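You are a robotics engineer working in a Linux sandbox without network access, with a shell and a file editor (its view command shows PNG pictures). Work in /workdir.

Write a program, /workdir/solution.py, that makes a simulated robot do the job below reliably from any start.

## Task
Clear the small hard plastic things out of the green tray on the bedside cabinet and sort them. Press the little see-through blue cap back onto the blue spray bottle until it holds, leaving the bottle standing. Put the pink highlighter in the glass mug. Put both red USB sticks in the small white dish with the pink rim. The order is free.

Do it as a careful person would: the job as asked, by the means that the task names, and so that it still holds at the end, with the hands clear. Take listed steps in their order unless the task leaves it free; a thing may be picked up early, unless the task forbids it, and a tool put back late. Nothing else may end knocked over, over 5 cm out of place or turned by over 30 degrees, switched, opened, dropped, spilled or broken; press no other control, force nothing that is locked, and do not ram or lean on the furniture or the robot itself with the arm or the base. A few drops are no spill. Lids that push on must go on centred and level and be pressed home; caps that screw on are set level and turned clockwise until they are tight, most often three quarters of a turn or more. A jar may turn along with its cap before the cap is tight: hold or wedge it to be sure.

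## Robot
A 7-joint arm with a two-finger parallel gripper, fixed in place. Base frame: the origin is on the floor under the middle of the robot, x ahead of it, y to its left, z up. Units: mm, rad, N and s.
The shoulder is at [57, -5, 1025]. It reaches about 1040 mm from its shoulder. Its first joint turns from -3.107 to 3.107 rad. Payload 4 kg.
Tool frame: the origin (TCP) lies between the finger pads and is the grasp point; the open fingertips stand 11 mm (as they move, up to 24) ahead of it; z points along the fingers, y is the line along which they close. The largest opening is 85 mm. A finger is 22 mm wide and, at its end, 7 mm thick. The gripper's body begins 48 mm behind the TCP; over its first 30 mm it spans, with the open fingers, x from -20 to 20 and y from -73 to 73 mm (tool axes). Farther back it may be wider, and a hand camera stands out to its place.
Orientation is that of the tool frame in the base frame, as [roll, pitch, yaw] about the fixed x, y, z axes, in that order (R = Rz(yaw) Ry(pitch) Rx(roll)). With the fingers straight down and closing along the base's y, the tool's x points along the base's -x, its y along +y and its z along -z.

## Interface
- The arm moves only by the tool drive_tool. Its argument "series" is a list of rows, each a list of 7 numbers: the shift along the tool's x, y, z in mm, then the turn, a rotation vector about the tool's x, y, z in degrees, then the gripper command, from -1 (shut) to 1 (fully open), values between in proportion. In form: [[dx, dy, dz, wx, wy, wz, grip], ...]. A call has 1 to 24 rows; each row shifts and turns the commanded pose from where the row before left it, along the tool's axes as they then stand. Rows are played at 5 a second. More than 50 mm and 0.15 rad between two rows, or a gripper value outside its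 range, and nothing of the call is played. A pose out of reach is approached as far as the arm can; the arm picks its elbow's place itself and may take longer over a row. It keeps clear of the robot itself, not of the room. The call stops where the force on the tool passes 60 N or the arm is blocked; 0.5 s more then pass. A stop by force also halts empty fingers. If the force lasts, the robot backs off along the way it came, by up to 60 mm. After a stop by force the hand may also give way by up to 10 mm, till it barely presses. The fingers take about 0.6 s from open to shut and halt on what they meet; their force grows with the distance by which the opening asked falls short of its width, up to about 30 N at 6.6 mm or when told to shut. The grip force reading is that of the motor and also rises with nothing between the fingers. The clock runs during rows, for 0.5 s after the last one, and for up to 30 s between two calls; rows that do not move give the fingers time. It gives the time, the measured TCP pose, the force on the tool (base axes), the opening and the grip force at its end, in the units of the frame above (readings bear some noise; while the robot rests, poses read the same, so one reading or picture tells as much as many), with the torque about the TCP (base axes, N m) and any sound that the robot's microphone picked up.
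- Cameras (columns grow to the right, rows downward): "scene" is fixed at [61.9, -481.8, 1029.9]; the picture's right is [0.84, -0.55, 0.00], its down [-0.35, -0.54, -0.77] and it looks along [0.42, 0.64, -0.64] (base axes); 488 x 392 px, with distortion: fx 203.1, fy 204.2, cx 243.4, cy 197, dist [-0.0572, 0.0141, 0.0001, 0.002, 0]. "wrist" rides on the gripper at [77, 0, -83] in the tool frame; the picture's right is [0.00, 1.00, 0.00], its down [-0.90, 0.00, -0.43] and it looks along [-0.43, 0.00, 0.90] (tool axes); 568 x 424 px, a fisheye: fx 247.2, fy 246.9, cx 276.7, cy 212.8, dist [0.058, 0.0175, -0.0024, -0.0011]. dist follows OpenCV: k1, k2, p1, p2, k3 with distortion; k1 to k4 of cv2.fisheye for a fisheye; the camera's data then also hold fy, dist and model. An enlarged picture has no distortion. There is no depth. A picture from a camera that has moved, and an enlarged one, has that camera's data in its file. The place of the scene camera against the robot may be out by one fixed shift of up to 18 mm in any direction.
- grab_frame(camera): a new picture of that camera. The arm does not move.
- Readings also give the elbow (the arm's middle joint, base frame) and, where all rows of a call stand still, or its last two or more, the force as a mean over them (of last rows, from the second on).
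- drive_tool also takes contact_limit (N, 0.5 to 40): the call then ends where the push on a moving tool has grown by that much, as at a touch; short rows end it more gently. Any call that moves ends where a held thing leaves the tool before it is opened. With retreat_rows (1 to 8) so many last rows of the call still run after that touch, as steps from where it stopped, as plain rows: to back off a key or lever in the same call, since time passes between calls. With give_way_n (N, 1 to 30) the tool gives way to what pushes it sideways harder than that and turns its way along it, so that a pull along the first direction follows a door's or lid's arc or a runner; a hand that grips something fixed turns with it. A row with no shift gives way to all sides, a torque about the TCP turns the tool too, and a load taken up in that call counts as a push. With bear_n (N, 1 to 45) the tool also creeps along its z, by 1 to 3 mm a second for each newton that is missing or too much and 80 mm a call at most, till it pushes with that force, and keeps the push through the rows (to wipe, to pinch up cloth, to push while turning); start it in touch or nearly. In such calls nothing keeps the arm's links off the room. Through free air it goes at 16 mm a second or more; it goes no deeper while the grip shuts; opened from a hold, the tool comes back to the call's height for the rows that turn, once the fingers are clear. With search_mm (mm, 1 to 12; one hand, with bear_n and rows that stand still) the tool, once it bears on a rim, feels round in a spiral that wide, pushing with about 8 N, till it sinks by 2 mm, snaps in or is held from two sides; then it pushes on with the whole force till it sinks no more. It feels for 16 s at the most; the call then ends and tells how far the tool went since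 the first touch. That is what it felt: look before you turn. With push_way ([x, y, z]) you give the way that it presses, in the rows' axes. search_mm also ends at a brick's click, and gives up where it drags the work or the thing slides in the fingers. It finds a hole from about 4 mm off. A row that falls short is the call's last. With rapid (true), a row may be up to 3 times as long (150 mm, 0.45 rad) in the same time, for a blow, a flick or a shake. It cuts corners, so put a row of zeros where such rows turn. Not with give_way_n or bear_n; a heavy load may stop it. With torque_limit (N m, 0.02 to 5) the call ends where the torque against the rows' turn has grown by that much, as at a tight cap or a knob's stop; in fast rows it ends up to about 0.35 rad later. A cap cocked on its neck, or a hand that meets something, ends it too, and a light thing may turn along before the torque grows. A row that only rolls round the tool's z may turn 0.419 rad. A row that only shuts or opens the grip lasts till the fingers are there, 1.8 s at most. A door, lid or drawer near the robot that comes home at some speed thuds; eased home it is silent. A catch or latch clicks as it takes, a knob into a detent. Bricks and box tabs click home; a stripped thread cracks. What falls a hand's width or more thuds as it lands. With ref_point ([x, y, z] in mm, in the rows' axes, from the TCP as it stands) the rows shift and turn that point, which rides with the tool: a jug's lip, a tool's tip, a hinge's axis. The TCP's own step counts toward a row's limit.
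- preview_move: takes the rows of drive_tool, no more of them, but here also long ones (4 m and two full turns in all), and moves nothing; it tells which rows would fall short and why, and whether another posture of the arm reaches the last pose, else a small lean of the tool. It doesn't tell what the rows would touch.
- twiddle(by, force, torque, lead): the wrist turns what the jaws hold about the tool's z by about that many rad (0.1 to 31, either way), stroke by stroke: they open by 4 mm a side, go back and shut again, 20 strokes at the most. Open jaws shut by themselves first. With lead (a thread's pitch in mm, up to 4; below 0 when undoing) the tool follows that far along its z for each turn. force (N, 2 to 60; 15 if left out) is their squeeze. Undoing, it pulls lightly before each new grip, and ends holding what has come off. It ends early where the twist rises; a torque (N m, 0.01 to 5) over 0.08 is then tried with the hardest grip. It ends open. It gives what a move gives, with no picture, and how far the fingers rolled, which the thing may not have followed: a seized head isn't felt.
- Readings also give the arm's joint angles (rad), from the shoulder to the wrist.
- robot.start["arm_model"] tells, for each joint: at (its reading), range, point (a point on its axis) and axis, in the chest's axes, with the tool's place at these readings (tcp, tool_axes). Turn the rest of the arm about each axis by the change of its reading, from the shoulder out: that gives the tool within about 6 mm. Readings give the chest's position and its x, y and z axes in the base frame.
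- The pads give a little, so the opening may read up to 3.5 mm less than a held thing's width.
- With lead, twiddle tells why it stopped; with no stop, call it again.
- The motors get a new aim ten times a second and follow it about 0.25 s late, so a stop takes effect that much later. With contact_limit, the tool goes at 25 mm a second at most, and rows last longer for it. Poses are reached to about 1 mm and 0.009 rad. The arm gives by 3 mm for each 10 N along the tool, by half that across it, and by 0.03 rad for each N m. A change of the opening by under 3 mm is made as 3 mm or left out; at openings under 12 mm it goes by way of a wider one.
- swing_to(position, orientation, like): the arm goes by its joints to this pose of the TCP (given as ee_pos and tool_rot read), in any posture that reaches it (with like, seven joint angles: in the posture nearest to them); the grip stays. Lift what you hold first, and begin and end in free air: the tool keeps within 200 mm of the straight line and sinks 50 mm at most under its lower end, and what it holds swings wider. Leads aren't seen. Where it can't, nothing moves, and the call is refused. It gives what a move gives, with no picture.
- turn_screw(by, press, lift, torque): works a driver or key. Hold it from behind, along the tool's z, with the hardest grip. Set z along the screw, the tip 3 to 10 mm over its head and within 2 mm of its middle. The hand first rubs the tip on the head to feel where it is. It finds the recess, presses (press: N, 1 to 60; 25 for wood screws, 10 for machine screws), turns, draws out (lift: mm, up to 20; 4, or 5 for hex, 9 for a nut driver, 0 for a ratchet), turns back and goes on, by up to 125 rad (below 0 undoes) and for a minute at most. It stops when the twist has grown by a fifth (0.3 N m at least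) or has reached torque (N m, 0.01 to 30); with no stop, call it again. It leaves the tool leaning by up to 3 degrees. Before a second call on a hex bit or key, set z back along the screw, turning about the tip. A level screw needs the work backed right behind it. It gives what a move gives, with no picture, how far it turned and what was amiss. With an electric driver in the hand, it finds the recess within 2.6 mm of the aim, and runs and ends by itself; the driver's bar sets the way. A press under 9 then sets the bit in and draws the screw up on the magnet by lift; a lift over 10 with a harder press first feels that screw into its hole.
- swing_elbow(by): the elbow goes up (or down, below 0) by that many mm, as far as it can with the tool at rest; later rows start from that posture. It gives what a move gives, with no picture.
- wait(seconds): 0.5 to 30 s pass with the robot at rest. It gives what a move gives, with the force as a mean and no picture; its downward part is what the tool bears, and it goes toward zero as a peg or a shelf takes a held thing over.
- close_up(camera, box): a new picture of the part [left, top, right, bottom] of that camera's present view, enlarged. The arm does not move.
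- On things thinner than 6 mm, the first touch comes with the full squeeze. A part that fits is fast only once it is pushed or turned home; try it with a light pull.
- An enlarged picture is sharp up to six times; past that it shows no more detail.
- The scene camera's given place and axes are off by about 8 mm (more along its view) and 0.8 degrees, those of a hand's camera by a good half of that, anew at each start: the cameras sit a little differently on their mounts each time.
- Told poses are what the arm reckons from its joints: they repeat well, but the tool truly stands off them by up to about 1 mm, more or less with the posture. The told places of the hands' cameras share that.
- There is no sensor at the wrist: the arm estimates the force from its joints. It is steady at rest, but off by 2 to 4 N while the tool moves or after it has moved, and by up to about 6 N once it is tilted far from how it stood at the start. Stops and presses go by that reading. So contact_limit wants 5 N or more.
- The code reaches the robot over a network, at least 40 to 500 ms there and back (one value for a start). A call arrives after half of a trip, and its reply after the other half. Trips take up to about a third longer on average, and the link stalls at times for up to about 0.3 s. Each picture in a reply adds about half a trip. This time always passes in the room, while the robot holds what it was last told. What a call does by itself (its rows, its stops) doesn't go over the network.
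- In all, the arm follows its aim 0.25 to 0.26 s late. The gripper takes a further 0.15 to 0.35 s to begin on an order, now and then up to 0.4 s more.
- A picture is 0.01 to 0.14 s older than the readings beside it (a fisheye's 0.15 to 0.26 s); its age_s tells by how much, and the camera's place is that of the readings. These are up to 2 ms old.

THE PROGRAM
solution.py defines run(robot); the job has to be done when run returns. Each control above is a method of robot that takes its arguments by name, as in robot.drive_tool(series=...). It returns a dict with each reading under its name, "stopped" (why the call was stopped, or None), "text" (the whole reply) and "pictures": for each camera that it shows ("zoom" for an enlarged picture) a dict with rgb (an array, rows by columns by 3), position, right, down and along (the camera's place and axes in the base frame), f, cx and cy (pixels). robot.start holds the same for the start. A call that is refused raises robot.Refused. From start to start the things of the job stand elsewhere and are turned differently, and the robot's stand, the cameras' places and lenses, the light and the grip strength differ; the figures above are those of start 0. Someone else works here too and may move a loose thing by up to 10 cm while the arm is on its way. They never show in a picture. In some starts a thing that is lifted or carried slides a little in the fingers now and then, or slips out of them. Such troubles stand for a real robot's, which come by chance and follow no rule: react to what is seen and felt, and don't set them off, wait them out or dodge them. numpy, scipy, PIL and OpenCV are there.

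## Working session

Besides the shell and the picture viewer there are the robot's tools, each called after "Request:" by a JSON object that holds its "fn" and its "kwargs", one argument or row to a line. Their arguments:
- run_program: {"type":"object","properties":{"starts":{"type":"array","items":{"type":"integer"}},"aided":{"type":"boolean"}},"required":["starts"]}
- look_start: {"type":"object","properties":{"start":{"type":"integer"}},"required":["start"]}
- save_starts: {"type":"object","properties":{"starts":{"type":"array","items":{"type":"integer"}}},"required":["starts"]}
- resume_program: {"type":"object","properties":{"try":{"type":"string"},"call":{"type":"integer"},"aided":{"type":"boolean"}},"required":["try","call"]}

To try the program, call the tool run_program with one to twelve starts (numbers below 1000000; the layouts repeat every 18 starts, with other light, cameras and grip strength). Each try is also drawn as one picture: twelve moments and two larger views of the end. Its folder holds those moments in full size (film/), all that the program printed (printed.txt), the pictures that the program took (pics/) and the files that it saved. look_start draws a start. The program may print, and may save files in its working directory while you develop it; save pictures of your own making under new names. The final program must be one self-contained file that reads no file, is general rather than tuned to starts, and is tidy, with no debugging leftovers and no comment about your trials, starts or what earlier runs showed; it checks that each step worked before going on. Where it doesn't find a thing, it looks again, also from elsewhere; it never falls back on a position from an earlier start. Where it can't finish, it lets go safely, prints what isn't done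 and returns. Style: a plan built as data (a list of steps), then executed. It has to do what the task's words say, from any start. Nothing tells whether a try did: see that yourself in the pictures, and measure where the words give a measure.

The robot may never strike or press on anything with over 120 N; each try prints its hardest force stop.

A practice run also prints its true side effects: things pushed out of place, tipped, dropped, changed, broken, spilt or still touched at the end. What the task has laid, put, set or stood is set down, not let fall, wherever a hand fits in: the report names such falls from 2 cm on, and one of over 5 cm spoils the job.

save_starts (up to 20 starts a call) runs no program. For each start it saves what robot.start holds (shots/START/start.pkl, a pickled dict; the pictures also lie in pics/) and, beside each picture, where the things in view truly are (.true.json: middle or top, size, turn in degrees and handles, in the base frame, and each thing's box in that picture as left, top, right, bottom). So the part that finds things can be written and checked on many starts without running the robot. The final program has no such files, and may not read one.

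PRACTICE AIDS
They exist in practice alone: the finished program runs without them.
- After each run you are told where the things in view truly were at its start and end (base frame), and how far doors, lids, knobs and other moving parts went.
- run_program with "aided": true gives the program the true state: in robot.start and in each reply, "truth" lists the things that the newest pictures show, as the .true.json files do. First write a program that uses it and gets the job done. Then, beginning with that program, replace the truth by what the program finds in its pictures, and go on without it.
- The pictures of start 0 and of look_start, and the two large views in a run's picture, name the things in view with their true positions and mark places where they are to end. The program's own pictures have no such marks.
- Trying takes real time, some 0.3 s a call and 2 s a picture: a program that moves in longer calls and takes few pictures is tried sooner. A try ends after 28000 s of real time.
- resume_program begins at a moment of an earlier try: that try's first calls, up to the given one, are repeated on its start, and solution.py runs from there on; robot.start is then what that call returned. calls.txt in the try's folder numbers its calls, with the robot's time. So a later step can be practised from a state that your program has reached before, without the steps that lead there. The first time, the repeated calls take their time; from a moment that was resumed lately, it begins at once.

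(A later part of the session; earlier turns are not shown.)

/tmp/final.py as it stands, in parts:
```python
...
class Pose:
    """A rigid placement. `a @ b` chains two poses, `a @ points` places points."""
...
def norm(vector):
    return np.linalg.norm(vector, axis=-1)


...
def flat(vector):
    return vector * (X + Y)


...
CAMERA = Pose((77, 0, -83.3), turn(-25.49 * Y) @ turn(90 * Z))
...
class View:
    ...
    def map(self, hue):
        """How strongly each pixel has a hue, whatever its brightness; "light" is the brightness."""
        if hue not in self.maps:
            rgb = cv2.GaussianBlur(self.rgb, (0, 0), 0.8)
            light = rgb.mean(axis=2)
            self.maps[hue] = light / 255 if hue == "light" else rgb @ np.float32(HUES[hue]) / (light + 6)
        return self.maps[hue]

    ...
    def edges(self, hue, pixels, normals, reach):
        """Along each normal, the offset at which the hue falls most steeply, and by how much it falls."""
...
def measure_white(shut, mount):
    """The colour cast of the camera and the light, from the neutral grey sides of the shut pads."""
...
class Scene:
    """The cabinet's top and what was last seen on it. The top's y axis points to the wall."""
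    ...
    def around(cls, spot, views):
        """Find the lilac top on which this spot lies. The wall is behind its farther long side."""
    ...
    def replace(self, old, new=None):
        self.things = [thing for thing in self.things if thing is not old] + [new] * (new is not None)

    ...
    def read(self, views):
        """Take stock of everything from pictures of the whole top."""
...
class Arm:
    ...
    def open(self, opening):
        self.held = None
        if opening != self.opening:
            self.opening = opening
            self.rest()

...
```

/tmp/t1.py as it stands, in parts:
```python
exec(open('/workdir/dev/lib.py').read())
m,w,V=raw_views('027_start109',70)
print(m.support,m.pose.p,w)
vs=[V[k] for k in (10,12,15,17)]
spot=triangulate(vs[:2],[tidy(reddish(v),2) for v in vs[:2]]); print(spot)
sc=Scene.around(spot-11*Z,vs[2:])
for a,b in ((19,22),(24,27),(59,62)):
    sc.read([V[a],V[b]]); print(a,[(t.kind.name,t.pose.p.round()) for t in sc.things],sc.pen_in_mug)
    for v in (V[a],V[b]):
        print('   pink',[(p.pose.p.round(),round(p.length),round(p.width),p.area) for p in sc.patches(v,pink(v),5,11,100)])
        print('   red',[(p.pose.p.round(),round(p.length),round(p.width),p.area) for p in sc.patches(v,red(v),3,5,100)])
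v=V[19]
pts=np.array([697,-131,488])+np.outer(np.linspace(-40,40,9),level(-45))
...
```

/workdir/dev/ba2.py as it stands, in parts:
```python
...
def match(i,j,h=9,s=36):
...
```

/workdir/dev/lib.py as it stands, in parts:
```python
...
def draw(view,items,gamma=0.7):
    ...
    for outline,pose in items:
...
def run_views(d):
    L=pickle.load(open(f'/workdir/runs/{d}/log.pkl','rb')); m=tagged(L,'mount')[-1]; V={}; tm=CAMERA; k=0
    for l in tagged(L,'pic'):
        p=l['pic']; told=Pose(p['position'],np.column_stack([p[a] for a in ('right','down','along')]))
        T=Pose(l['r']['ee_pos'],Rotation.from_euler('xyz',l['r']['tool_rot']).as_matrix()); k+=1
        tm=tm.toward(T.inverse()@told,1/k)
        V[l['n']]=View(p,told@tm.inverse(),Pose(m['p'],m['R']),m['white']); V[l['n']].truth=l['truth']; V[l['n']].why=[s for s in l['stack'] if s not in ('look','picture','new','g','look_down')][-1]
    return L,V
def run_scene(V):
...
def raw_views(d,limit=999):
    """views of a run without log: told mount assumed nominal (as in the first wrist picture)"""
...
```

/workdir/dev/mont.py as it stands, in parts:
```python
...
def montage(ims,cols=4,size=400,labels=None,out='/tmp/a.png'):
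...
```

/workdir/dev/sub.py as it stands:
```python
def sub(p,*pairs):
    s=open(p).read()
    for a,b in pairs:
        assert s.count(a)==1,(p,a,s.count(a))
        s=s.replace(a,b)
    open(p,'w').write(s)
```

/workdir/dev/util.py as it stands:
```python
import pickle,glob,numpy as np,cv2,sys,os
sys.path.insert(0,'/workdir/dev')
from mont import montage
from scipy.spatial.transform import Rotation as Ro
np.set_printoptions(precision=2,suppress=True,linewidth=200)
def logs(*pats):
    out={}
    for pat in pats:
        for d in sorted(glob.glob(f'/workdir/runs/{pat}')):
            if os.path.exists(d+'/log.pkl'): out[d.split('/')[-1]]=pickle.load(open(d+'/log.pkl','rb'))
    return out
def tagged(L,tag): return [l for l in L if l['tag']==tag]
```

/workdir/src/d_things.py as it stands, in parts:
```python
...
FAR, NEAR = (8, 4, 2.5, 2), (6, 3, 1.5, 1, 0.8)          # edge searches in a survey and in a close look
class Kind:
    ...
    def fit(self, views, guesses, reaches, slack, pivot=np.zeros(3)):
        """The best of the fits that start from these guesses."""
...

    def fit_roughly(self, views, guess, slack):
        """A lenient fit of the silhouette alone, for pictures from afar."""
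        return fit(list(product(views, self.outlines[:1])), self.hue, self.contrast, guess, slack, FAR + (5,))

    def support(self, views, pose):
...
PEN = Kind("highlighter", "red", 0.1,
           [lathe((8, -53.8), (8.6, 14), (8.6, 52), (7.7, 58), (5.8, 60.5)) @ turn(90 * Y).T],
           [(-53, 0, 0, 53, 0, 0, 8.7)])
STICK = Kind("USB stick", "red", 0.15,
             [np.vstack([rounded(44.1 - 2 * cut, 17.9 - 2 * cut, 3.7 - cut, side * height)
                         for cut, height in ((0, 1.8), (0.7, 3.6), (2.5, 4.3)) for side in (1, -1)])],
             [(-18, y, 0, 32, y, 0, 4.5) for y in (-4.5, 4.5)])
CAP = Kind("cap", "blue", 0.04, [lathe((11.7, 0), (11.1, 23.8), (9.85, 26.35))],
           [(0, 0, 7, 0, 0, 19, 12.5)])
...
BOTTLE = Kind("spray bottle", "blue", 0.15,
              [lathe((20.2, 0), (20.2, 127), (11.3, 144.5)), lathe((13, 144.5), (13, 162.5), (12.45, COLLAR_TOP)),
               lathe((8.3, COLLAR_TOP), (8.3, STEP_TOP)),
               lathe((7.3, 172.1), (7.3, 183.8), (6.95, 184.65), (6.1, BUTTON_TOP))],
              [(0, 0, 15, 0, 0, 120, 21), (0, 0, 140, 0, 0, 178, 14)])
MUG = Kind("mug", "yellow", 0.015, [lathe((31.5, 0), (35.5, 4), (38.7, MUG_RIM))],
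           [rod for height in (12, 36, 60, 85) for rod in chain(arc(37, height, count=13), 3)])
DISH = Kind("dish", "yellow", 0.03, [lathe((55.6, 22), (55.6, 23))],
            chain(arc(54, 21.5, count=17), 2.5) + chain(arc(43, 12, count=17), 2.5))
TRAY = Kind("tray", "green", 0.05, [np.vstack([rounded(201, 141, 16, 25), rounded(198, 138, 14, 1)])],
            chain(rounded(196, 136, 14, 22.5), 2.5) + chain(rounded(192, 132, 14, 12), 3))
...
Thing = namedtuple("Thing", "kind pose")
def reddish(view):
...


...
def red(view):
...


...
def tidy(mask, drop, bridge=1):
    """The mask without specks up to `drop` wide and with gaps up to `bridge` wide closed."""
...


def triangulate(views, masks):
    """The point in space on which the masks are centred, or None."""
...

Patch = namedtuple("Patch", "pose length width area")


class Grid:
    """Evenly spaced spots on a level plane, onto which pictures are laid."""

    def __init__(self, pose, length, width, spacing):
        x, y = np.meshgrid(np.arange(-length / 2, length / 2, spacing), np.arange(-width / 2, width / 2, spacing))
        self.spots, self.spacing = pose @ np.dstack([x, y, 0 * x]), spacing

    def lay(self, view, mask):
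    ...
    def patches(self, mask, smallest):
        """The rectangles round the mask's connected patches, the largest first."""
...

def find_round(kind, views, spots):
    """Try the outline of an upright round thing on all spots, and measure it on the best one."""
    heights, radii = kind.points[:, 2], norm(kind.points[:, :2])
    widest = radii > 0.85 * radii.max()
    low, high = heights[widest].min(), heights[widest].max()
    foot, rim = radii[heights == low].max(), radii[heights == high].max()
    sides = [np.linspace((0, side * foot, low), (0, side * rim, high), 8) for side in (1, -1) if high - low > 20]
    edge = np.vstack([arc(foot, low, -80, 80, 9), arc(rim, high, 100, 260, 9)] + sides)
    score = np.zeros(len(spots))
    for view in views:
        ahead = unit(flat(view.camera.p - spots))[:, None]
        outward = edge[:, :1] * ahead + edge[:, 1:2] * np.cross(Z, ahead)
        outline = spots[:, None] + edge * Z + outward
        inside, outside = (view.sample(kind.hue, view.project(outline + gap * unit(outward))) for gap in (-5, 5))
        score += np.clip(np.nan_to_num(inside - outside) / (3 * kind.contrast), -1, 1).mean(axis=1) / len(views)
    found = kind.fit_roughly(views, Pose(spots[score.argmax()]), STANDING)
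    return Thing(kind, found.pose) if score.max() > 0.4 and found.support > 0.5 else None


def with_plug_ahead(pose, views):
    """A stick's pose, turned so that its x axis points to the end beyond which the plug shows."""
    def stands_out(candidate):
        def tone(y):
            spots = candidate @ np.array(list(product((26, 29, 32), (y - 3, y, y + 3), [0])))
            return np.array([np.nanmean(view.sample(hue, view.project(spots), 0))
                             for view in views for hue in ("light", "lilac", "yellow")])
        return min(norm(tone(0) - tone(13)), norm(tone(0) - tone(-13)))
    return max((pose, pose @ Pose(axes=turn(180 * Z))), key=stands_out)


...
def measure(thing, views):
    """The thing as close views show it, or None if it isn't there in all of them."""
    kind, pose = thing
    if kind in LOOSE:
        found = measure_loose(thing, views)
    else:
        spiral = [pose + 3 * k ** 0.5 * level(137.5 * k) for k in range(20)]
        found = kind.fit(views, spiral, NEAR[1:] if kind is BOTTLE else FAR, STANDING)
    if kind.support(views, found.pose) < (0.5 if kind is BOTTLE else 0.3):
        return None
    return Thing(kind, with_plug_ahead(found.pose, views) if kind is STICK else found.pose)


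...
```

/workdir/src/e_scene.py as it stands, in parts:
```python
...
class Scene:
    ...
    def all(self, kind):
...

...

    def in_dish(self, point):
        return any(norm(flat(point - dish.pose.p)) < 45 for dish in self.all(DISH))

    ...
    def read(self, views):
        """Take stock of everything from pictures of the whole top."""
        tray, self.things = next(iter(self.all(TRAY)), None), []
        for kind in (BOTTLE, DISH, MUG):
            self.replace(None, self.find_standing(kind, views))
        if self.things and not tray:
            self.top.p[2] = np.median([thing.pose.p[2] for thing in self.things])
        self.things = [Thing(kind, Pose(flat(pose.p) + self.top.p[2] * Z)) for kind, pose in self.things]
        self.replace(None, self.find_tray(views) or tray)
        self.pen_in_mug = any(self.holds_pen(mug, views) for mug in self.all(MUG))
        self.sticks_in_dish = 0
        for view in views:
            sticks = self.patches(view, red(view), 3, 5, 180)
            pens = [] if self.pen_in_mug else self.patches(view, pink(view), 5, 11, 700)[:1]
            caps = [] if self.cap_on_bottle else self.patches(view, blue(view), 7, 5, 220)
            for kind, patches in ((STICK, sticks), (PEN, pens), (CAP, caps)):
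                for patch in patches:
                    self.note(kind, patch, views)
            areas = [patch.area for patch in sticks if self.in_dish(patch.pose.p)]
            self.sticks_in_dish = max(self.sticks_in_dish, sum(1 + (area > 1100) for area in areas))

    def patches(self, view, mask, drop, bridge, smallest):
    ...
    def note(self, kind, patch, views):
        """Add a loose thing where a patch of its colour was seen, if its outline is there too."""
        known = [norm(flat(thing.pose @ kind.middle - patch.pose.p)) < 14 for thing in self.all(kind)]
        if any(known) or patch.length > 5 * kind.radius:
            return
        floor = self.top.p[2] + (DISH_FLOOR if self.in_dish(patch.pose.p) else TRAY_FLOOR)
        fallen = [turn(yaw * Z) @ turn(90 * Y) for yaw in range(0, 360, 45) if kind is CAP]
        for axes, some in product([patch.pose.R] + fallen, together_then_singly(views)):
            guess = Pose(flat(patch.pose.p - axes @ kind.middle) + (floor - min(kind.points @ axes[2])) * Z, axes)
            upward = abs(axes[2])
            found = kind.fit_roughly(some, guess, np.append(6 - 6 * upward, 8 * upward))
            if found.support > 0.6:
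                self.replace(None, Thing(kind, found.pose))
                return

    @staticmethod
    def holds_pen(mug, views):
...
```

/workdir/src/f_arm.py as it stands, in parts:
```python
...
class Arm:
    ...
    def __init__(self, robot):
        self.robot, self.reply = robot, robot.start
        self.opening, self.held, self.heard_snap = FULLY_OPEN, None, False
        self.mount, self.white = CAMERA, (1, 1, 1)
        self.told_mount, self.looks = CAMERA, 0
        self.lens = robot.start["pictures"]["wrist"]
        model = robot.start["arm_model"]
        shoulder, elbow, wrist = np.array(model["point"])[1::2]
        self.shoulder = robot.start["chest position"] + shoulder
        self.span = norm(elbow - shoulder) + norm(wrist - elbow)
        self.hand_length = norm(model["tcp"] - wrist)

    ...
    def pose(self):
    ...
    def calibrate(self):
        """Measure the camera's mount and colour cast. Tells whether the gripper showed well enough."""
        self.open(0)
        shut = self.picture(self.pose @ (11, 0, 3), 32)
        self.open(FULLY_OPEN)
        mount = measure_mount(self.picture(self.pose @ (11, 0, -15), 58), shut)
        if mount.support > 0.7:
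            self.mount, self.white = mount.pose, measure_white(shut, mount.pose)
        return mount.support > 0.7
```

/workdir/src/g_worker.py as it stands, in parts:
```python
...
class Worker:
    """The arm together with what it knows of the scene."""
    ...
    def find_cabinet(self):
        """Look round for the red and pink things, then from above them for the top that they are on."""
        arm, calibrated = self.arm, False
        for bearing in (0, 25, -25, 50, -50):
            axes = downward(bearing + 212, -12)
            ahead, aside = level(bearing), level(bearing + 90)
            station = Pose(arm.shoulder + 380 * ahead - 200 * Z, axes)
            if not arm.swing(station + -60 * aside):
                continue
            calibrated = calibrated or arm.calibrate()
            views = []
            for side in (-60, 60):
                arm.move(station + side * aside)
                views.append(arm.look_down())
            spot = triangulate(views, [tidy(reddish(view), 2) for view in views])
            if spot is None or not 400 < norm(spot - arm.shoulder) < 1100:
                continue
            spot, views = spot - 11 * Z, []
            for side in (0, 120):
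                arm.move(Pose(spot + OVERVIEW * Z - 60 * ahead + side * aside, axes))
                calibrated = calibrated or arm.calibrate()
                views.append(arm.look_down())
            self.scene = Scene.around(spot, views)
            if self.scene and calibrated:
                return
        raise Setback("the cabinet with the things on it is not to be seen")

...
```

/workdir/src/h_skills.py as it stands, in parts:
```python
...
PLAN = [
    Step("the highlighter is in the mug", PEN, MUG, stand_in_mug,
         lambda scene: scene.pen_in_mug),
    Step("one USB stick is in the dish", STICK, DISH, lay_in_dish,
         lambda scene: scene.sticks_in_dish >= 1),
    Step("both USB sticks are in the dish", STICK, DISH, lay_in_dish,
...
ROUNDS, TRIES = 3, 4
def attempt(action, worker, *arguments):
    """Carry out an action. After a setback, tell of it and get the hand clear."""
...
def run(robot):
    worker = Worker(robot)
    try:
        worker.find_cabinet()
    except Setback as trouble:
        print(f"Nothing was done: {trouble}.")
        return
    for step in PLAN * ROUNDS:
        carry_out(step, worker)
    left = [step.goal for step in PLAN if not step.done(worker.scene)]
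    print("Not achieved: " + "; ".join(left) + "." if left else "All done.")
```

```bash
cd /workdir && cat dev/hook.py; head -c 2500 runs/026_start36/notes.txt
```

```text
# ======== development recorder (not part of the final program)
import pickle as _pk, traceback as _tb
np.set_printoptions(precision=1, suppress=True, linewidth=200)
_LOG = []; _ST = {'truth': {}, 'robot': None}
_NM = {'highlighter': 'highlighter', 'USB stick': 'usb stick', 'cap': 'spray cap', 'spray bottle': 'blue spray bottle', 'mug': 'glass mug', 'dish': 'trinket dish', 'tray': 'small tray'}
def _terr(kind, pose):
    ts = [t for t in _ST['truth'] or [] if t['name'] == _NM[kind.name]]
    if not ts: return None
    c = pose @ {'highlighter': (0, 0, 0), 'USB stick': (7, 0, 0), 'cap': (0, 0, 13), 'spray bottle': (0, 0, 83.5), 'mug': (0, 0, 44), 'dish': (0, 0, 12), 'tray': (0, 0, 12.5)}[kind.name]
    return min((c + k * pose.R[:, 0] - np.array(t['centre']) + (19.5 * level(t['yaw']) if kind is MUG else 0) for t in ts for k in ((0, -14) if kind is STICK else (0,))), key=norm)
def _note(*a):
    line = ' '.join(str(x) for x in a); _LOG.append(dict(tag='note', text=line)); _F.write(f"[{_ST.get('n',0)}] {line}\n"); _F.flush()
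class _Rec:
    def __init__(s, r): s.r = r; s.start = r.start; s.Refused = r.Refused; s.last = r.start
    def __getattr__(s, name):
        f = getattr(s.r, name)
        def g(**kw):
            out = f(**kw); _ST['n'] = _ST.get('n', 0) + 1
            if name == 'close_up':
                _ST['truth'] = out.get('truth')
                _LOG.append(dict(tag='pic', n=_ST['n'], pic=out['pictures']['zoom'], truth=out.get('truth'), r={k: v for k, v in s.last.items() if k != 'pictures'}, stack=[fr.name for fr in _tb.extract_stack()][-7:-1]))
            else:
                s.last = out; _LOG.append(dict(tag='move', n=_ST['n'], name=name, kw=kw, r={k: v for k, v in out.items() if k != 'pictures'}))
                heard = [l for l in out['text'].split('\n') if l.startswith('heard')]
                if out['stopped'] or heard or 'bear_n' in kw: _note('   ', name, {k: v for k, v in kw.items() if k in ('contact_limit', 'bear_n')}, str(out['stopped'])[:45], heard, np.array(out['ee_pos']), np.array(out['wrist_force']), out['gripper_width'])
            return out
        return g
def _wrap(cls, name, after):
    old = getattr(cls, name)
    def new(self, *a, **k):
        try: out = old(self, *a, **k)
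        except Setback as e:
            _note('SETBACK in', name, e); raise
        after(self, a, out); return out
    setattr(cls, name, new)
_wrap(Arm, 'calibrate', lambda s, a, o: (_note('mount', o, (CAMERA.inverse() @ s.mount).p), _LOG.append(dict(tag='mount', p=s.mount.p, R=s.mount.R, white=s.white))))
_wrap(Scene, 'read', lambda s, a, o: _note('read top %.1f' % s.top.p[2], s.pen_in_mug, s.sticks_in_dish, *[f"{t.kind.name[:4]}{_terr(t.kind, t.pose) if _ST['truth'] else t.pose.p}" for t in s.things]))
_wrap(Worker, 'inspect', lambda s, a, o: _note('inspect', a[0].kind.name, o[0] and (o[0].pose.p, _terr(*o[0]), 'yaw %.1f' % heading(o[0].pose.R[:, 0]), o[0].pose.R[2].round(2).tolist(), ['%.2f' % o[0].kind.support([v], o[0].pose) for v in o[1]])))
_wrap(Worker, 'check_hold', lambda s, a, o: _note('hold', s.arm.held.kind.name, s.arm.held.pose.p, 'slant %.1f' % slant(-s.arm.held.pose.R[:, 2] if s.arm.held.kind is CAP else s.arm.held.pose.R[:, 0]), _terr(s.arm.held.kind, s.arm.pose @ s.arm.held.pose), s.arm.width))
_wrap(Worker, 'choose', lambda s, a, o: _note('choose', a[0].name, o[1].pose.p, 'yaw %.0f tilt %.0f' % (heading(o[1].pose.R[:, 1]) + 90, np.degrees(np.arcsin(o[1].pose.R[2, 0]))), 'open %.0f' % o[1].opening, 'gap %.1f' % s.scene.clearance(s.balls(o[1].opening), [o[1].pose], o[0])))
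_wrap(Worker, 'look_for_cap_on_bottle', lambda s, a, o: _note('cap on bottle', s.scene.cap_on_bottle, [t.pose.p for t in s.scene.all(CAP)]))
_wrap(Arm, 'move', lambda s, a, o: None)
_wrap(Arm, 'press', lambda s, a, o: _note('press', o.p, s.heard_snap, [(l['r']['ee_pos'], l['r']['wrist_force'][2]) for l in _LOG if l['tag'] == 'move'][-9:]))
_st = still_there
def still_there(thing, view):
    out = _st(thing, view); k, pose = thing
    _LOG.append(dict(tag='confirm', n=_ST['n'], kind=k.name, p=pose.p, R=pose.R))
    f = k.fit([view], [pose], NEAR[1:4], (5, 3, 0.5, 0, 0, 0))
    _note('confirm', k.name, out, '%.2f' % f.support, f.pose.p - pose.p, 'off:', ['%.2f' % k.fit([view], [pose + 30 * level(b)], NEAR[1:4], (5, 3, 0.5, 0, 0, 0)).support for b in range(0, 360, 60)])
    return out
_at = attempt
def attempt(action, worker, *a):
    def act(*b):
        try: return action(*b)
        except Exception as e:
            _note('SETBACK', action.__name__, e); raise
    return _at(act, worker, *a)
_run = run
def run(robot):
    global _F
    _F = open('notes.txt', 'w')
    try: _run(_Rec(robot))
    finally: _pk.dump(_LOG, open('log.pkl', 'wb'))
[6] mount True [  2.9  -1.2 -10.7]
[18] read top 478.2 False 0 spra[-0.3 -3.2  6.7] dish[ 1.8 -0.7  6.2] mug[-0.7 -2.1  6.2] tray[-1.8  4.1  6.7] USB [-0.7  0.   6.5] USB [0.1 1.1 6.5] high[ 4.  -4.2  6.8] capNone
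[18] choose highlighter [697.1 -63.1 513.2] yaw -46 tilt 35 open 31 gap 3.0
[24] inspect highlighter (array([732.1, -97. , 484.9]), array([ 0.1, -2. ,  0.9]), 'yaw -45.1', [-0.0, -0.0, 1.0], ['0.99', '0.97'])
[24] choose highlighter [692.8 -61.5 507. ] yaw -45 tilt 35 open 25 gap 3.6
[27] confirm highlighter True 0.97 [-0.4  0.3  0. ] off: ['0.11', '0.32', '0.18', '0.23', '0.31', '0.03']
[30] DROP highlighter [692.5 -61.5 529.7]
[33] SETBACK in move the highlighter slipped out of the fingers
[33] SETBACK pick the highlighter slipped out of the fingers
[40] read top 478.2 False 0 spra[-0.2 -0.8  6.7] dish[ 1.3 -0.   6.2] mug[0.1 0.2 6.2] trayNone USB [-0.7 -0.   6.5] USB [0.4 1.2 6.5] high[ 4.5 -3.4  6.8] capNone
[40] choose highlighter [696.5 -61.5 513.2] yaw -46 tilt 35 open 31 gap 4.0
[46] inspect highlighter (array([731.3, -95.4, 484.4]), array([ 0.3, -1.4,  0.4]), 'yaw -45.0', [-0.0, -0.0, 1.0], ['0.97', '0.96'])
[46] choose highlighter [691.9 -59.9 506.4] yaw -45 tilt 35 open 25 gap 4.0
[49] confirm highlighter True 0.97 [-0.3  0.5  0.4] off: ['0.10', '0.31', '0.20', '0.24', '0.31', '0.00']
[53] hold highlighter [29.2  0.5 47.9] slant 55.5 [-0.2 -0.3  0.1] 15.9
[53] choose mug [782.3 159.2 599.6] yaw 225 tilt -40 open 30 gap 39.0
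[58] inspect mug (array([783.2, 161.8, 474.7]), array([-1. , -0.4,  2.7]), 'yaw 0.0', [0.0, -0.0, 1.0], ['0.89', '0.80'])
[59] hold highlighter [29.2  0.6 47.9] slant 55.6 [-1.3 -0.1 -1.1] 15.9
[59] choose mug [781.1 158.5 596.1] yaw 225 tilt -41 open 30 gap 40.2
[63] confirm mug True 0.51 [-0.6 -1.  -0.6] off: ['0.21', '0.37', '0.25', '0.34', '0.25', '0.21']
[71] read top 478.2 True 0 spra[-0.4 -1.9  6.7] dish[ 1.4 -0.   6.2] mug[0.2 0.1 6.2] tray[1.6 1.1 6.7] USB [0.3 1.1 6.5] USB [-0.1  0.6  6.5] capNone
[71] choose USB stick [744.3 -67.8 509.5] yaw -45 tilt 12 open 31 gap 9.9
[77] inspect USB stick (array([749.8, -74.7, 481.4]), array([-0.3, -0.6,  1.4]), 'yaw -44.9', [0.0, -0.0, 1.0], ['0.99', '0.99'])
[77] choose USB stick [748.3 -73.2 504.5] yaw -45 tilt 12 open 31 gap 8.9
[81] confirm USB stick True 0.99 [ 0.2  0.  -0.6] off: ['0.00', '0.23', '0.07', '0.06', '0.15', '0.02']
[84] DROP USB stick [747.9 -73.  526.2]
[87] SETBACK in move the USB stick slipped out of the fingers
[87] SETBACK pick the USB stick sl
```

```bash
cd /workdir && cat > /tmp/t4.py <<'E'
exec(open('/workdir/dev/lib.py').read())
src=open('/workdir/src/d_things.py').read()
i=src.index('def find_round'); j=src.index('def with_plug_ahead')
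exec(src[i:j].replace("    return Thing(kind","    REC.append((kind.name,len(views),score.max(),found.support,found.pose))\n    return Thing(kind"))
runs=[d for d in sorted(os.listdir('/workdir/runs')) if int(d[:3])>=20]
seen=set(); ims=[]
for d in runs[::-1]:
    s=d.split('start')[1]
    if s in seen: continue
    seen.add(s); REC=[]
    m,w,V=raw_views(d,30); ks=sorted(V); vs=[V[k] for k in ks[:4]]
    spot=triangulate(vs[:2],[tidy(reddish(v),2) for v in vs[:2]])
    sc=Scene.around(spot-11*Z,vs[2:])
    views=[V[k] for k in ks[4:6]]; sc.read(views)
    print(d,round(sc.length),round(sc.width),' '.join(f"{n[:3]}{k} {a:.2f}/{b:.2f}" for n,k,a,b,p in REC),flush=True)
    if s=='36':
        print([r[4].p.round() for r in REC])
        for v in views: ims.append(draw(v,[(BOTTLE.outlines[0],REC[0][4])]))
montage(ims,2,790)
E
timeout 550 python3 /tmp/t4.py
```

```text
027_start109 482 378 spr2 0.86/0.82 dis2 0.99/0.99 mug2 0.99/0.88
027_start108 484 375 spr2 0.87/0.84 dis2 0.88/0.97 mug2 0.98/0.87
027_start107 477 373 spr2 0.90/0.67 dis2 0.93/0.99 mug2 0.93/0.87
027_start106 479 375 spr2 0.86/0.78 dis2 1.00/0.99 mug2 1.00/0.92
027_start105 482 378 spr2 0.86/0.80 dis2 1.00/0.99 mug2 0.99/0.92
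027_start104 482 371 spr2 0.85/0.79 dis2 1.00/0.99 mug2 0.98/0.95
027_start103 483 374 spr2 0.86/0.81 dis2 1.00/0.99 mug2 0.98/0.96
027_start102 475 375 spr2 0.88/0.75 dis2 1.00/0.99 mug2 1.00/0.98
027_start101 483 380 spr2 0.87/0.84 dis2 0.98/0.99 mug2 1.00/0.89
027_start100 475 371 spr2 0.90/0.86 dis2 1.00/0.99 mug2 0.94/0.92
026_start41 477 373 spr2 0.84/0.48 spr1 0.87/0.76 dis2 1.00/0.99 mug2 0.99/0.94
026_start40 477 369 spr2 0.82/0.61 dis2 0.81/0.99 mug2 1.00/0.92
026_start39 482 373 spr2 0.86/0.84 dis2 1.00/0.99 mug2 0.96/0.91
026_start38 479 375 spr2 0.86/0.84 dis2 0.92/0.99 mug2 1.00/0.95
026_start37 477 373 spr2 0.87/0.80 dis2 0.99/0.99 mug2 0.99/0.96
026_start36 467 371 spr2 0.85/0.39 spr1 0.86/0.40 spr1 0.84/0.48 dis2 0.89/0.99 mug2 0.97/0.89
[array([746., 246., 486.]), array([747., 246., 487.]), array([745., 241., 486.]), array([539.,  98., 478.]), array([784., 160., 479.])]
025_start35 479 378 spr2 0.91/0.78 dis2 0.93/0.99 mug2 0.92/0.86
025_start34 479 373 spr2 0.87/0.82 dis2 1.00/0.99 mug2 0.99/0.95
025_start27 479 371 spr2 0.81/0.88 dis2 0.99/0.99 mug2 0.99/0.93
025_start21 477 375 spr2 0.88/0.86 dis2 1.00/0.99 mug2 0.99/0.97
023_start33 477 371 spr2 0.85/0.80 dis2 1.00/0.99 mug2 0.99/0.95
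023_start32 482 378 spr2 0.85/0.80 dis2 1.00/0.99 mug2 0.99/0.94
023_start31 479 369 spr2 0.86/0.82 dis2 1.00/0.99 mug2 0.99/0.94
023_start30 477 373 spr2 0.86/0.78 dis2 1.00/0.99 mug2 0.99/0.95
022_start29 477 369 spr2 0.86/0.81 dis2 1.00/0.99 mug2 0.99/0.99
022_start28 480 371 spr2 0.90/0.85 dis2 1.00/0.99 mug2 0.92/0.89
022_start26 475 371 spr2 0.88/0.67 dis2 0.92/0.99 mug2 1.00/0.99
022_start25 481 371 spr2 0.87/0.85 dis2 1.00/0.99 mug2 0.99/0.96
021_start23 477 378 spr2 0.87/0.88 dis2 1.00/0.99 mug2 0.99/0.96
021_start22 477 375 spr2 0.85/0.70 dis2 0.86/0.99 mug2 1.00/0.92
021_start20 482 373 spr2 0.88/0.84 dis2 0.84/0.99 mug2 0.99/0.95
020_start24 479 373 spr2 0.85/0.74 dis2 0.89/0.97 mug2 0.99/0.86
020_start19 477 369 spr2 0.83/0.68 dis2 1.00/0.99 mug2 0.99/0.94
020_start16 475 373 spr2 0.88/0.87 dis2 1.00/0.99 mug2 1.00/0.99
020_start15 482 375 spr2 0.88/0.84 dis2 1.00/0.99 mug2 0.99/0.92
020_start14 482 375 spr2 0.87/0.81 dis2 1.00/0.99 mug2 0.99/0.91
020_start13 482 375 spr2 0.86/0.81 dis2 1.00/0.99 mug2 1.00/0.97
```

```bash
cd /workdir && python3 - <<'E'
import glob,re,collections
n=0; miss=collections.Counter()
conf=collections.defaultdict(list); insp=collections.defaultdict(list); tops=[]
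for f in sorted(glob.glob('runs/02[0-6]_*/notes.txt')):
    first=True
    for l in open(f):
        if 'read top' in l:
            n+=1
            if first: tops.append(float(l.split()[3])); first=False
            for k in ('spra','dish','mug'):
                if k not in l: miss[k]+=1; print(f[5:16],k,l[:150].strip())
            if 'high' not in l and l.split()[4]=='False': print(f[5:16],'PEN',l[:60].strip())
        m=re.match(r'\[\d+\] confirm (.*) (True|False) ([\d.]+)',l)
        if m: conf[m[1],m[2]].append(float(m[3]))
        m=re.match(r"\[\d+\] inspect ([A-Za-z ]+) .*\['([\d.]+)', '([\d.]+)'\]",l)
        if m: insp[m[1]].append(min(float(m[2]),float(m[3])))
        if re.match(r"\[\d+\] inspect ([A-Za-z ]+) None",l): print(f[5:16],l.strip())
print(n,miss,sorted(tops))
for k,v in conf.items(): print('confirm',k,len(v),sorted(v)[:8])
for k,v in insp.items(): print('inspect',k,len(v),sorted(v)[:8])
E
```

```text
020_start15 PEN [18] read top 472.1 False 0 spra[-1.  -0.8  0.6] dish[-1.  -
020_start15 PEN [23] read top 472.1 False 0 spra[-2.2 -3.3  0.6] dish[-1.4 -
024_start21 [167] inspect cap None
024_start21 [184] inspect cap None
024_start21 [201] inspect cap None
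024_start21 [224] inspect cap None
024_start21 [241] inspect cap None
024_start21 [258] inspect cap None
024_start21 [282] inspect cap None
024_start34 [178] inspect cap None
024_start34 [195] inspect cap None
024_start34 [213] inspect cap None
024_start34 [236] inspect cap None
024_start34 [254] inspect cap None
024_start34 [271] inspect cap None
024_start34 [294] inspect cap None
024_start34 [311] inspect cap None
024_start34 [328] inspect cap None
024_start34 [352] inspect cap None
024_start34 [369] inspect cap None
024_start34 [387] inspect cap None
024_start34 [410] inspect cap None
024_start34 [427] inspect cap None
024_start34 [444] inspect cap None
024_start34 [467] inspect cap None
024_start34 [484] inspect cap None
024_start34 [501] inspect cap None
024_start34 [524] inspect cap None
024_start34 [541] inspect cap None
024_start34 [559] inspect cap None
024_start34 [583] inspect cap None
024_start35 [178] inspect cap None
024_start35 [232] inspect cap None
024_start35 [258] inspect cap None
024_start35 [305] inspect cap None
024_start35 [331] inspect cap None
024_start35 [396] inspect cap None
024_start35 [424] inspect cap None
024_start35 [475] inspect cap None
024_start35 [502] inspect cap None
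024_start35 [542] inspect cap None
024_start35 [570] inspect cap None
024_start35 [624] inspect cap None
024_start35 [650] inspect cap None
024_start35 [714] inspect cap None
024_start35 [740] inspect cap None
024_start35 [780] inspect cap None
024_start35 [843] inspect cap None
024_start35 [869] inspect cap None
024_start35 [895] inspect cap None
024_start35 [935] inspect cap None
026_start39 PEN [18] read top 472.5 False 0 spra[-0.3  0.4  1. ] dish[ 0.3 -
026_start41 PEN [18] read top 472.4 False 0 spra[-1.6 -0.6  0.9] dish[-1.2 -
428 Counter() [470.7, 471.5, 471.7, 471.7, 471.7, 471.7, 471.9, 471.9, 472.0, 472.1, 472.1, 472.1, 472.1, 472.2, 472.3, 472.3, 472.3, 472.4, 472.4, 472.5, 472.6, 472.6, 472.7, 472.7, 472.9, 473.0, 473.1, 473.2, 473.2, 473.2, 473.4, 473.5, 473.6, 473.7, 474.1, 478.2]
confirm ('highlighter', 'True') 49 [0.79, 0.79, 0.8, 0.93, 0.93, 0.93, 0.94, 0.94]
confirm ('mug', 'True') 35 [0.51, 0.51, 0.51, 0.51, 0.51, 0.52, 0.55, 0.55]
confirm ('USB stick', 'True') 90 [0.72, 0.73, 0.73, 0.92, 0.94, 0.94, 0.94, 0.96]
confirm ('dish', 'True') 68 [0.32, 0.42, 0.44, 0.49, 0.49, 0.49, 0.49, 0.51]
confirm ('cap', 'True') 59 [0.57, 0.57, 0.73, 0.79, 0.79, 0.8, 0.81, 0.81]
confirm ('spray bottle', 'True') 27 [0.83, 0.86, 0.87, 0.87, 0.88, 0.88, 0.89, 0.89]
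confirm ('USB stick', 'False') 7 [0.0, 0.0, 0.0, 0.0, 0.0, 0.0, 0.0]
confirm ('dish', 'False') 5 [0.08, 0.14, 0.24, 0.28, 0.28]
confirm ('highlighter', 'False') 10 [0.35, 0.39, 0.44, 0.46, 0.46, 0.49, 0.49, 0.51]
inspect highlighter 59 [0.39, 0.42, 0.42, 0.42, 0.42, 0.44, 0.45, 0.45]
inspect mug 37 [0.63, 0.63, 0.65, 0.65, 0.65, 0.66, 0.68, 0.68]
inspect USB stick 108 [0.77, 0.77, 0.79, 0.82, 0.82, 0.83, 0.85, 0.86]
inspect dish 73 [0.65, 0.65, 0.66, 0.66, 0.66, 0.68, 0.69, 0.69]
inspect cap 156 [0.31, 0.31, 0.31, 0.31, 0.31, 0.31, 0.32, 0.32]
inspect spray bottle 133 [0.56, 0.6, 0.61, 0.62, 0.64, 0.69, 0.7, 0.7]
```

```bash
cd /workdir && python3 - <<'E'
import glob,re
for f in sorted(glob.glob('runs/0[12][0-9]_*/notes.txt')):
    L=open(f).read().split('\n'); out=[]
    for i,l in enumerate(L):
        m=re.match(r"\[(\d+)\] inspect (spray bottle|cap) .*\['([\d.]+)', '([\d.]+)'\]",l)
        if m and int(f[5:8])>=20:
            tag='B' if m[2]!='cap' else 'c'
            if tag=='B' and any('cap on bottle' in x for x in L[i:i+2]): tag='K'
            out.append(f"{tag}{min(float(m[3]),float(m[4])):.2f}")
    if out: print(f[5:16],' '.join(out[:12]))
E
```

```text
020_start13 c0.85 B0.86 K0.64
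020_start14 c0.84 B0.90 K0.61
020_start15 c0.91 B0.92 K0.62
020_start16 c0.88 B0.92 K0.70
020_start19 c0.83 B0.89 K0.72
020_start24 c0.87 B0.91 K0.75
021_start20 c0.87 c0.88 B0.85 K0.76
021_start21 c0.85 c0.83 c0.81 c0.83 c0.84 c0.83 c0.84 c0.85 c0.85 c0.86 c0.82 c0.87
021_start22 c0.85 c0.88 B0.91 K0.74
021_start23 c0.87 c0.85 B0.89 K0.75
022_start21 c0.90 K0.90 K0.89 K0.90 K0.88 K0.88 K0.88 K0.90 K0.87 K0.89
022_start25 c0.83 K0.86 K0.86 K0.85 K0.88 K0.84 K0.87 K0.83 K0.88 K0.85
022_start26 c0.86 K0.87 K0.88 K0.90 K0.88 K0.90 K0.87 K0.89 K0.86 K0.87
022_start27 c0.86 K0.90 K0.90 K0.94 K0.90 K0.91 K0.90
022_start28 c0.84 K0.89
022_start29 c0.86 K0.83 K0.82 K0.82 K0.80 K0.87 K0.81
023_start21 c0.88 c0.89 B0.60 K0.72
023_start27 c0.85 c0.52 B0.93 K0.76
023_start30 c0.86 c0.86 B0.89 K0.71
023_start31 c0.89 c0.88 B0.89 K0.72
023_start32 c0.91 c0.88 B0.91 K0.76
023_start33 c0.86 c0.87 B0.88 K0.73
024_start21 c0.85 c0.82 c0.31 c0.78 c0.79 c0.76 c0.78 c0.79 c0.78 c0.78 c0.79 c0.35
024_start27 c0.83 K0.92 c0.87 c0.82 K0.91 c0.89 c0.81 c0.77 c0.82 K0.90 K0.90 K0.90
024_start34 c0.86 c0.75 c0.91 c0.80 c0.79 c0.79 c0.80 c0.79 c0.79 c0.80 c0.81 c0.77
024_start35 c0.84 K0.89 c0.79 c0.31 c0.79 K0.89 c0.79 c0.33 K0.91 c0.79 K0.91 c0.78
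025_start21 c0.87 c0.86 B0.92 K0.73
025_start27 c0.88 c0.88 B0.92 K0.76
025_start34 c0.90 c0.90 c0.88 B0.88 K0.69
025_start35 c0.84 c0.92 c0.89 c0.84 c0.94 c0.83 B0.92 K0.71
026_start36 c0.88 B0.90 K0.76
026_start37 c0.88 B0.88 K0.78
026_start38 c0.92 B0.89 K0.74
026_start39 c0.88 B0.89 K0.56
026_start40 c0.87 B0.91 K0.76
026_start41 c0.88 B0.89 K0.76
```

```bash
cd /workdir && python3 - <<'E'
import sys; sys.path.insert(0,'dev')
from sub import sub
sub('src/d_things.py',
("""        \"\"\"A lenient fit of the silhouette alone, for pictures from afar.\"\"\"
        return fit(list(product(views, self.outlines[:1])), self.hue, self.contrast, guess, slack, FAR + (5,))
""","""        \"\"\"A lenient fit of the silhouette alone, for pictures from afar, where colours bleed past edges.\"\"\"
        reaches = FAR + (np.clip(self.radius / 3.5, 5, 8),)
        return fit(list(product(views, self.outlines[:1])), self.hue, self.contrast, guess, slack, reaches)
"""),
("(0.5 if kind is BOTTLE else 0.3)","(0.4 if kind is BOTTLE else 0.3)"))
sub('src/e_scene.py',
("""    def in_dish(self, point):""","""    def is_complete(self):
        return all(map(self.all, (BOTTLE, DISH, MUG, TRAY, PEN, CAP))) and len(self.all(STICK)) >= 2

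    def in_dish(self, point):"""))
sub('src/f_arm.py',
("""        self.mount, self.white = CAMERA, (1, 1, 1)
""","""        self.mount, self.mount_support, self.white = CAMERA, 0.4, (1, 1, 1)
"""),
("""        \"\"\"Measure the camera's mount and colour cast. Tells whether the gripper showed well enough.\"\"\"
        self.open(0)""","""        \"\"\"Measure the camera's mount and colour cast, unless they are known well. The best measure is kept.\"\"\"
        if self.mount_support > 0.8:
            return
        self.open(0)"""),
("""        if mount.support > 0.7:
            self.mount, self.white = mount.pose, measure_white(shut, mount.pose)
        return mount.support > 0.7
""","""        if mount.support > self.mount_support:
            (self.mount, self.mount_support), self.white = mount, measure_white(shut, mount.pose)
"""))
sub('src/g_worker.py',
("arm, calibrated = self.arm, False\n","arm = self.arm\n"),
("""            calibrated = calibrated or arm.calibrate()
            views = []""","""            arm.calibrate()
            views = []"""),
("""                calibrated = calibrated or arm.calibrate()
""","""                arm.calibrate()
"""),
("if self.scene and calibrated:","if self.scene:"))
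sub('src/h_skills.py',
("""    for step in PLAN * ROUNDS:""","""    attempt(Worker.survey, worker, Scene.is_complete)
    for step in PLAN * ROUNDS:"""))
E
cat > /tmp/t5.py <<'E'
exec(open('/workdir/dev/lib.py').read())
# regression: all survey pairs of logged runs, compared with truth
NM={'highlighter':'highlighter','USB stick':'usb stick','cap':'spray cap','spray bottle':'blue spray bottle','mug':'glass mug','dish':'trinket dish'}
for d in sys.argv[1:]:
    L,V=run_views(d); sc=run_scene(V); S=[(n,v) for n,v in V.items() if v.why=='survey']; out=[]
    for (n,a),(m,b) in list(zip(S[::2],S[1::2]))[:7]:
        sc.read([a,b]); T=(a.truth or [])+(b.truth or []); bad=[]
        for t in sc.things:
            if t.kind is TRAY: continue
            c=t.pose@t.kind.middle
            e=min([norm(flat(c-np.array(x['centre']))) for x in T if x['name']==NM[t.kind.name]] or [-1])
            if e>(26 if t.kind is MUG else 14): bad.append(f'FALSE {t.kind.name} {e:.0f}')
        out.append(f"{n}:"+''.join(t.kind.name[0] for t in sc.things)+('+' if sc.pen_in_mug else '')+str(sc.sticks_in_dish)+' '.join(bad))
    print(d,' '.join(out),flush=True)
E
(timeout 560 python3 /tmp/t5.py 020_start13 020_start14 020_start15 020_start19 020_start24 021_start20 021_start22 022_start25 022_start26 022_start28 023_start21 023_start27 023_start30 > /tmp/r1.txt 2>&1 &
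timeout 560 python3 /tmp/t5.py 023_start31 023_start32 023_start33 025_start21 025_start27 025_start34 025_start35 026_start36 026_start37 026_start38 026_start39 026_start40 026_start41 > /tmp/r2.txt 2>&1; wait); cat /tmp/r1.txt /tmp/r2.txt; python3 /tmp/t1.py | grep -v "^  "
```

```text
020_start13 16:sdmtUUhc0 45:sdmtUUc+0 78:sdmtUUc+1 109:sdmtc+2 153:sdmt+2
020_start14 16:sdmtUUhc0 48:sdmtUUc+0 67:sdmtUUc+0 98:sdmtUUc+1 118:sdmtUUc+1 134:sdmtUUc+1 154:sdmtUUc+1
020_start15 16:sdmtUUhc0 20:sdmtUUhc0 25:sdmtUUhc0 55:sdmtUUc+0 85:sdmtUUc+1 115:sdmtc+2 152:sdmt+2
020_start19 16:sdmtUUhc0 47:sdmtUUc+0 75:sdmtUUc+1 104:sdmtUc+2 144:sdmtU+2
020_start24 16:sdmtUUhc0 48:sdmtUUc+0 76:sdmtUUc+1 104:sdmtUUc+2 139:sdmtUU+2
021_start20 16:sdmtUUhc0 38:sdmtUUhc0 57:sdmtUUhc0 77:sdmtUUhc0 97:sdmtUUhc0 123:sdmtUUhc1 136:sdmtUUhc1
021_start22 16:sdmtUUhc0 39:sdmtUUhc0 68:sdmtUUc+0 86:sdmtUUc+0 112:sdmtUUc+1 129:sdmtUUc+1 153:sdmtUUc+1
022_start25 16:sdmtUUhc0 45:sdmtUUc+0 75:sdmtUUc+1 94:sdmtUUc+1 123:sdmtUUc+2 148:sdmt+2 156:sdmtU+2
022_start26 17:sdmtUUhc0 48:sdmtUUc+0 66:sdmtUUc+0 96:sdmtUUc+1 116:sdmtUUc+1 148:sdmtcU+2 173:sdmtU+2
022_start28 16:sdmtUUhc0 45:sdmtUUc+0 75:sdmtUUc+1 106:sdmtUUc+2 131:sdmtUUc+2 137:sdmtUUc+2 143:sdmtUUc+2
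023_start21 16:sdmtUUhc0 49:sdmtUUc+0 67:sdmtUUc+0 97:sdmtUUc+1 125:sdmtUUc+2 145:sdmtcUU+2 189:sdmtUU+2
023_start27 16:sdmtUUhc0 47:sdmtUUc+0 76:sdmtUUc+1 104:sdmtc+2 124:sdmtc+2 164:sdmt+2
023_start30 16:sdmtUUhc0 46:sdmtUUc+0 76:sdmtUUc+1 106:sdmtUc+2 126:sdmtUc+2 166:sdmtU+2
023_start31 16:sdmtUUhc0 56:sdmtUUc+0 86:sdmtUUc+1 117:sdmtUc+2 137:sdmtUc+2 189:sdmtU+2
023_start32 16:sdmtUUhc0 46:sdmtUUc+0 76:sdmtUUc+1 106:sdmtcUU+2 126:sdmtUUc+2 174:sdmtUU+2
023_start33 16:sdmtUUhc0 47:sdmtUUc+0 78:sdmtUUc+1 110:sdmtUUc+2 133:sdmtUUc+2 200:sdmtUU+2
025_start21 16:sdmtUUhc0 47:sdmtUUc+0 78:sdmtUUc+1 108:sdmtc+2 131:sdmtc+2 167:sdmt+2
025_start27 16:sdmtUUhc0 47:sdmtUUc+0 76:sdmtUUc+1 105:sdmtUUc+2 125:sdmtUUc+2 161:sdmtUU+2
025_start34 16:sdmtUUhc0 46:sdmtUUc+0 78:sdmtUUc+1 111:sdmtUc+2 131:sdmtcU+2 153:sdmtcU+2 210:sdmt+2
025_start35 16:sdmtUUhc0 47:sdmtUUc+0 77:sdmtUUc+1 107:sdmtUUc+2 128:sdmtUUc+2 153:sdmtUUc+2 179:sdmtUUc+2
026_start36 16:sdmtUUhc0 38:sdmtUUhc0 69:sdmtUUc+0 92:sdmtUUc+0 120:sdmtUUc+1 155:sdmtUUc+2 195:sdmtUU+2
026_start37 16:sdmtUUhc0 38:sdmtUUhc0 68:sdmtUUc+0 89:sdmtUUc+0 117:sdmtUUc+1 145:sdmtUUc+2 229:sdmtUU+2
026_start38 16:sdmtUUhc0 39:sdmtUUhc0 68:sdmtUUc+0 93:sdmtUUc+0 124:sdmtUUc+1 154:sdmtUUc+2 217:sdmtUU+2
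026_start39 16:sdmtUUhc0 20:sdmtUUhc0 42:sdmtUUhc0 72:sdmtUUc+0 97:sdmtUUc+0 132:sdmtUUc+1 163:sdmtc+2
026_start40 16:sdmtUUhc0 37:sdmtUUhc0 67:sdmtUUc+0 91:sdmtUUc+0 121:sdmtUUc+1 153:sdmtUUc+2 213:sdmtUU+2
026_start41 16:sdmtUUhc0 20:sdmtUUhc0 43:sdmtUUhc0 65:sdmtUUhch0FALSE highlighter 34 81:sdmtUUhc0 97:sdmtUUhch0FALSE highlighter 36 121:sdmtUUhch0FALSE highlighter 33
0.9354838709677419 [ 82.02  -0.78 -84.48] [1.04 1.03 0.93]
[ 701.42 -135.33  483.05]
19 [('spray bottle', array([710., 209., 473.])), ('dish', array([530., -10., 473.])), ('mug', array([750., 127., 473.])), ('tray', array([ 714., -147.,  473.])), ('USB stick', array([ 689., -165.,  482.])), ('USB stick', array([ 715., -111.,  482.])), ('highlighter', array([ 702., -137.,  486.])), ('cap', array([ 753., -188.,  477.]))] False
24 [('spray bottle', array([710., 208., 473.])), ('dish', array([530., -10., 473.])), ('mug', array([750., 127., 473.])), ('tray', array([ 715., -150.,  473.])), ('USB stick', array([ 715., -111.,  482.])), ('USB stick', array([ 689., -165.,  482.])), ('highlighter', array([ 702., -137.,  486.])), ('cap', array([ 753., -188.,  477.]))] False
59 [('spray bottle', array([710., 209., 473.])), ('dish', array([529., -10., 473.])), ('mug', array([750., 127., 473.])), ('tray', array([ 715., -148.,  473.])), ('USB stick', array([513., -16., 486.])), ('USB stick', array([ 688., -166.,  482.])), ('highlighter', array([ 694., -144.,  486.])), ('cap', array([ 753., -187.,  477.]))] False
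red [0.4  0.4  0.41 0.41 0.42 0.41 0.2  0.43 0.42]
violet [0.11 0.11 0.11 0.11 0.12 0.12 0.05 0.11 0.11]
light [0.43 0.43 0.36 0.39 0.43 0.43 0.5  0.42 0.43]
red [0.83 0.37 0.33 0.78 1.06]
violet [-0.04 -0.   -0.   -0.01 -0.05]
light [0.26 0.39 0.4  0.28 0.24]
```

```bash
cd /workdir && python3 - <<'E'
import sys; sys.path.insert(0,'dev')
from sub import sub
sub('src/e_scene.py',
("""            sticks = self.patches(view, red(view), 3, 5, 180)
""","""            reds = self.patches(view, red(view), 3, 5, 180)
            sticks = [part for patch in reds for part in (corners(patch) if patch.area > TWO_STICKS else [patch])]
"""),
("""            areas = [patch.area for patch in sticks if self.in_dish(patch.pose.p)]
            self.sticks_in_dish = max(self.sticks_in_dish, sum(1 + (area > 1100) for area in areas))
""","""            areas = [patch.area for patch in reds if self.in_dish(patch.pose.p)]
            self.sticks_in_dish = max(self.sticks_in_dish, sum(1 + (area > TWO_STICKS) for area in areas))
"""),
("""        known = [norm(flat(thing.pose @ kind.middle - patch.pose.p)) < 14 for thing in self.all(kind)]
        if any(known) or patch.length > 5 * kind.radius:
            return
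""","""        def is_known(point):
            near = max(kind.radius - 10, 14)
            return any(norm(flat(thing.pose @ kind.middle - point)) < near for thing in self.all(kind))

        if is_known(patch.pose.p) or patch.length > 5 * kind.radius:
            return
"""),
("""            if found.support > 0.6:
                self.replace(None, Thing(kind, found.pose))
                return
""","""            if found.support > 0.6:
                if not is_known(found.pose @ kind.middle):
                    self.replace(None, Thing(kind, found.pose))
                return
"""))
sub('src/d_things.py',
("""Patch = namedtuple("Patch", "pose length width area")

""","""Patch = namedtuple("Patch", "pose length width area")
TWO_STICKS = 1100       # a red patch of a larger area is two USB sticks that touch


def corners(patch):
    \"\"\"The places in such a patch where each of the two may lie.\"\"\"
    spare = (patch.length / 2, patch.width / 2, 0) - flat(STICK.points.max(axis=0))
    return [patch._replace(pose=patch.pose @ Pose(spare * (x, y, 0))) for x, y in product((1, -1), repeat=2)]

"""))
E
(timeout 560 python3 /tmp/t5.py 020_start13 020_start15 020_start19 022_start25 022_start26 023_start27 023_start30 > /tmp/r1.txt 2>&1 &
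timeout 560 python3 /tmp/t5.py 023_start31 023_start32 025_start21 025_start34 026_start39 026_start41 > /tmp/r2.txt 2>&1; wait); cat /tmp/r1.txt /tmp/r2.txt
```

```text
020_start13 16:sdmtUUhc0 45:sdmtUUc+0 78:sdmtUUc+1 109:sdmtUUc+2FALSE USB stick 21 FALSE USB stick 14 153:sdmtUU+2FALSE USB stick 21 FALSE USB stick 14
020_start15 16:sdmtUUhc0 20:sdmtUUhc0 25:sdmtUUhc0 55:sdmtUUc+0 85:sdmtUUc+1 115:sdmtUUc+2FALSE USB stick 21 152:sdmtUU+2FALSE USB stick 21
020_start19 16:sdmtUUhc0 47:sdmtUUc+0 75:sdmtUUc+1 104:sdmtUUc+2 144:sdmtUU+2
022_start25 16:sdmtUUhc0 45:sdmtUUc+0 75:sdmtUUc+1 94:sdmtUUc+1 123:sdmtUUcU+2 148:sdmtU+2FALSE USB stick 14 156:sdmtU+2FALSE USB stick 15
022_start26 17:sdmtUUhc0 48:sdmtUUc+0 66:sdmtUUc+0 96:sdmtUUc+1 116:sdmtUUc+1 148:sdmtUUcUU+2FALSE USB stick 23 173:sdmtUU+2
023_start27 16:sdmtUUhc0 47:sdmtUUc+0 76:sdmtUUc+1 104:sdmtUUc+2FALSE USB stick 21 124:sdmtUUc+2FALSE USB stick 20 164:sdmtUU+2FALSE USB stick 20
023_start30 16:sdmtUUhc0 46:sdmtUUc+0 76:sdmtUUc+1 106:sdmtUUc+2 126:sdmtUUc+2 166:sdmtUU+2
023_start31 16:sdmtUUhc0 56:sdmtUUc+0 86:sdmtUUc+1 117:sdmtUUc+2 137:sdmtUUc+2 189:sdmtUU+2
023_start32 16:sdmtUUhc0 46:sdmtUUc+0 76:sdmtUUc+1 106:sdmtUUcUU+2FALSE USB stick 23 126:sdmtUUc+2 174:sdmtUU+2
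025_start21 16:sdmtUUhc0 47:sdmtUUc+0 78:sdmtUUc+1 108:sdmtUc+2 131:sdmtUc+2 167:sdmtU+2
025_start34 16:sdmtUUhc0 46:sdmtUUc+0 78:sdmtUUc+1 111:sdmtUUcUU+2FALSE USB stick 21 FALSE USB stick 15 131:sdmtUUcUU+2FALSE USB stick 21 FALSE USB stick 15 153:sdmtUUcUU+2FALSE USB stick 21 FALSE USB stick 15 210:sdmtUU+2FALSE USB stick 21 FALSE USB stick 15
026_start39 16:sdmtUUhc0 20:sdmtUUhc0 42:sdmtUUhc0 72:sdmtUUc+0 97:sdmtUUc+0 132:sdmtUUc+1 163:sdmtUUc+2FALSE USB stick 21
026_start41 16:sdmtUUhc0 20:sdmtUUhc0 43:sdmtUUhc0 65:sdmtUUhc0 81:sdmtUUhc0 97:sdmtUUhc0 121:sdmtUUhc0FALSE highlighter 33
```

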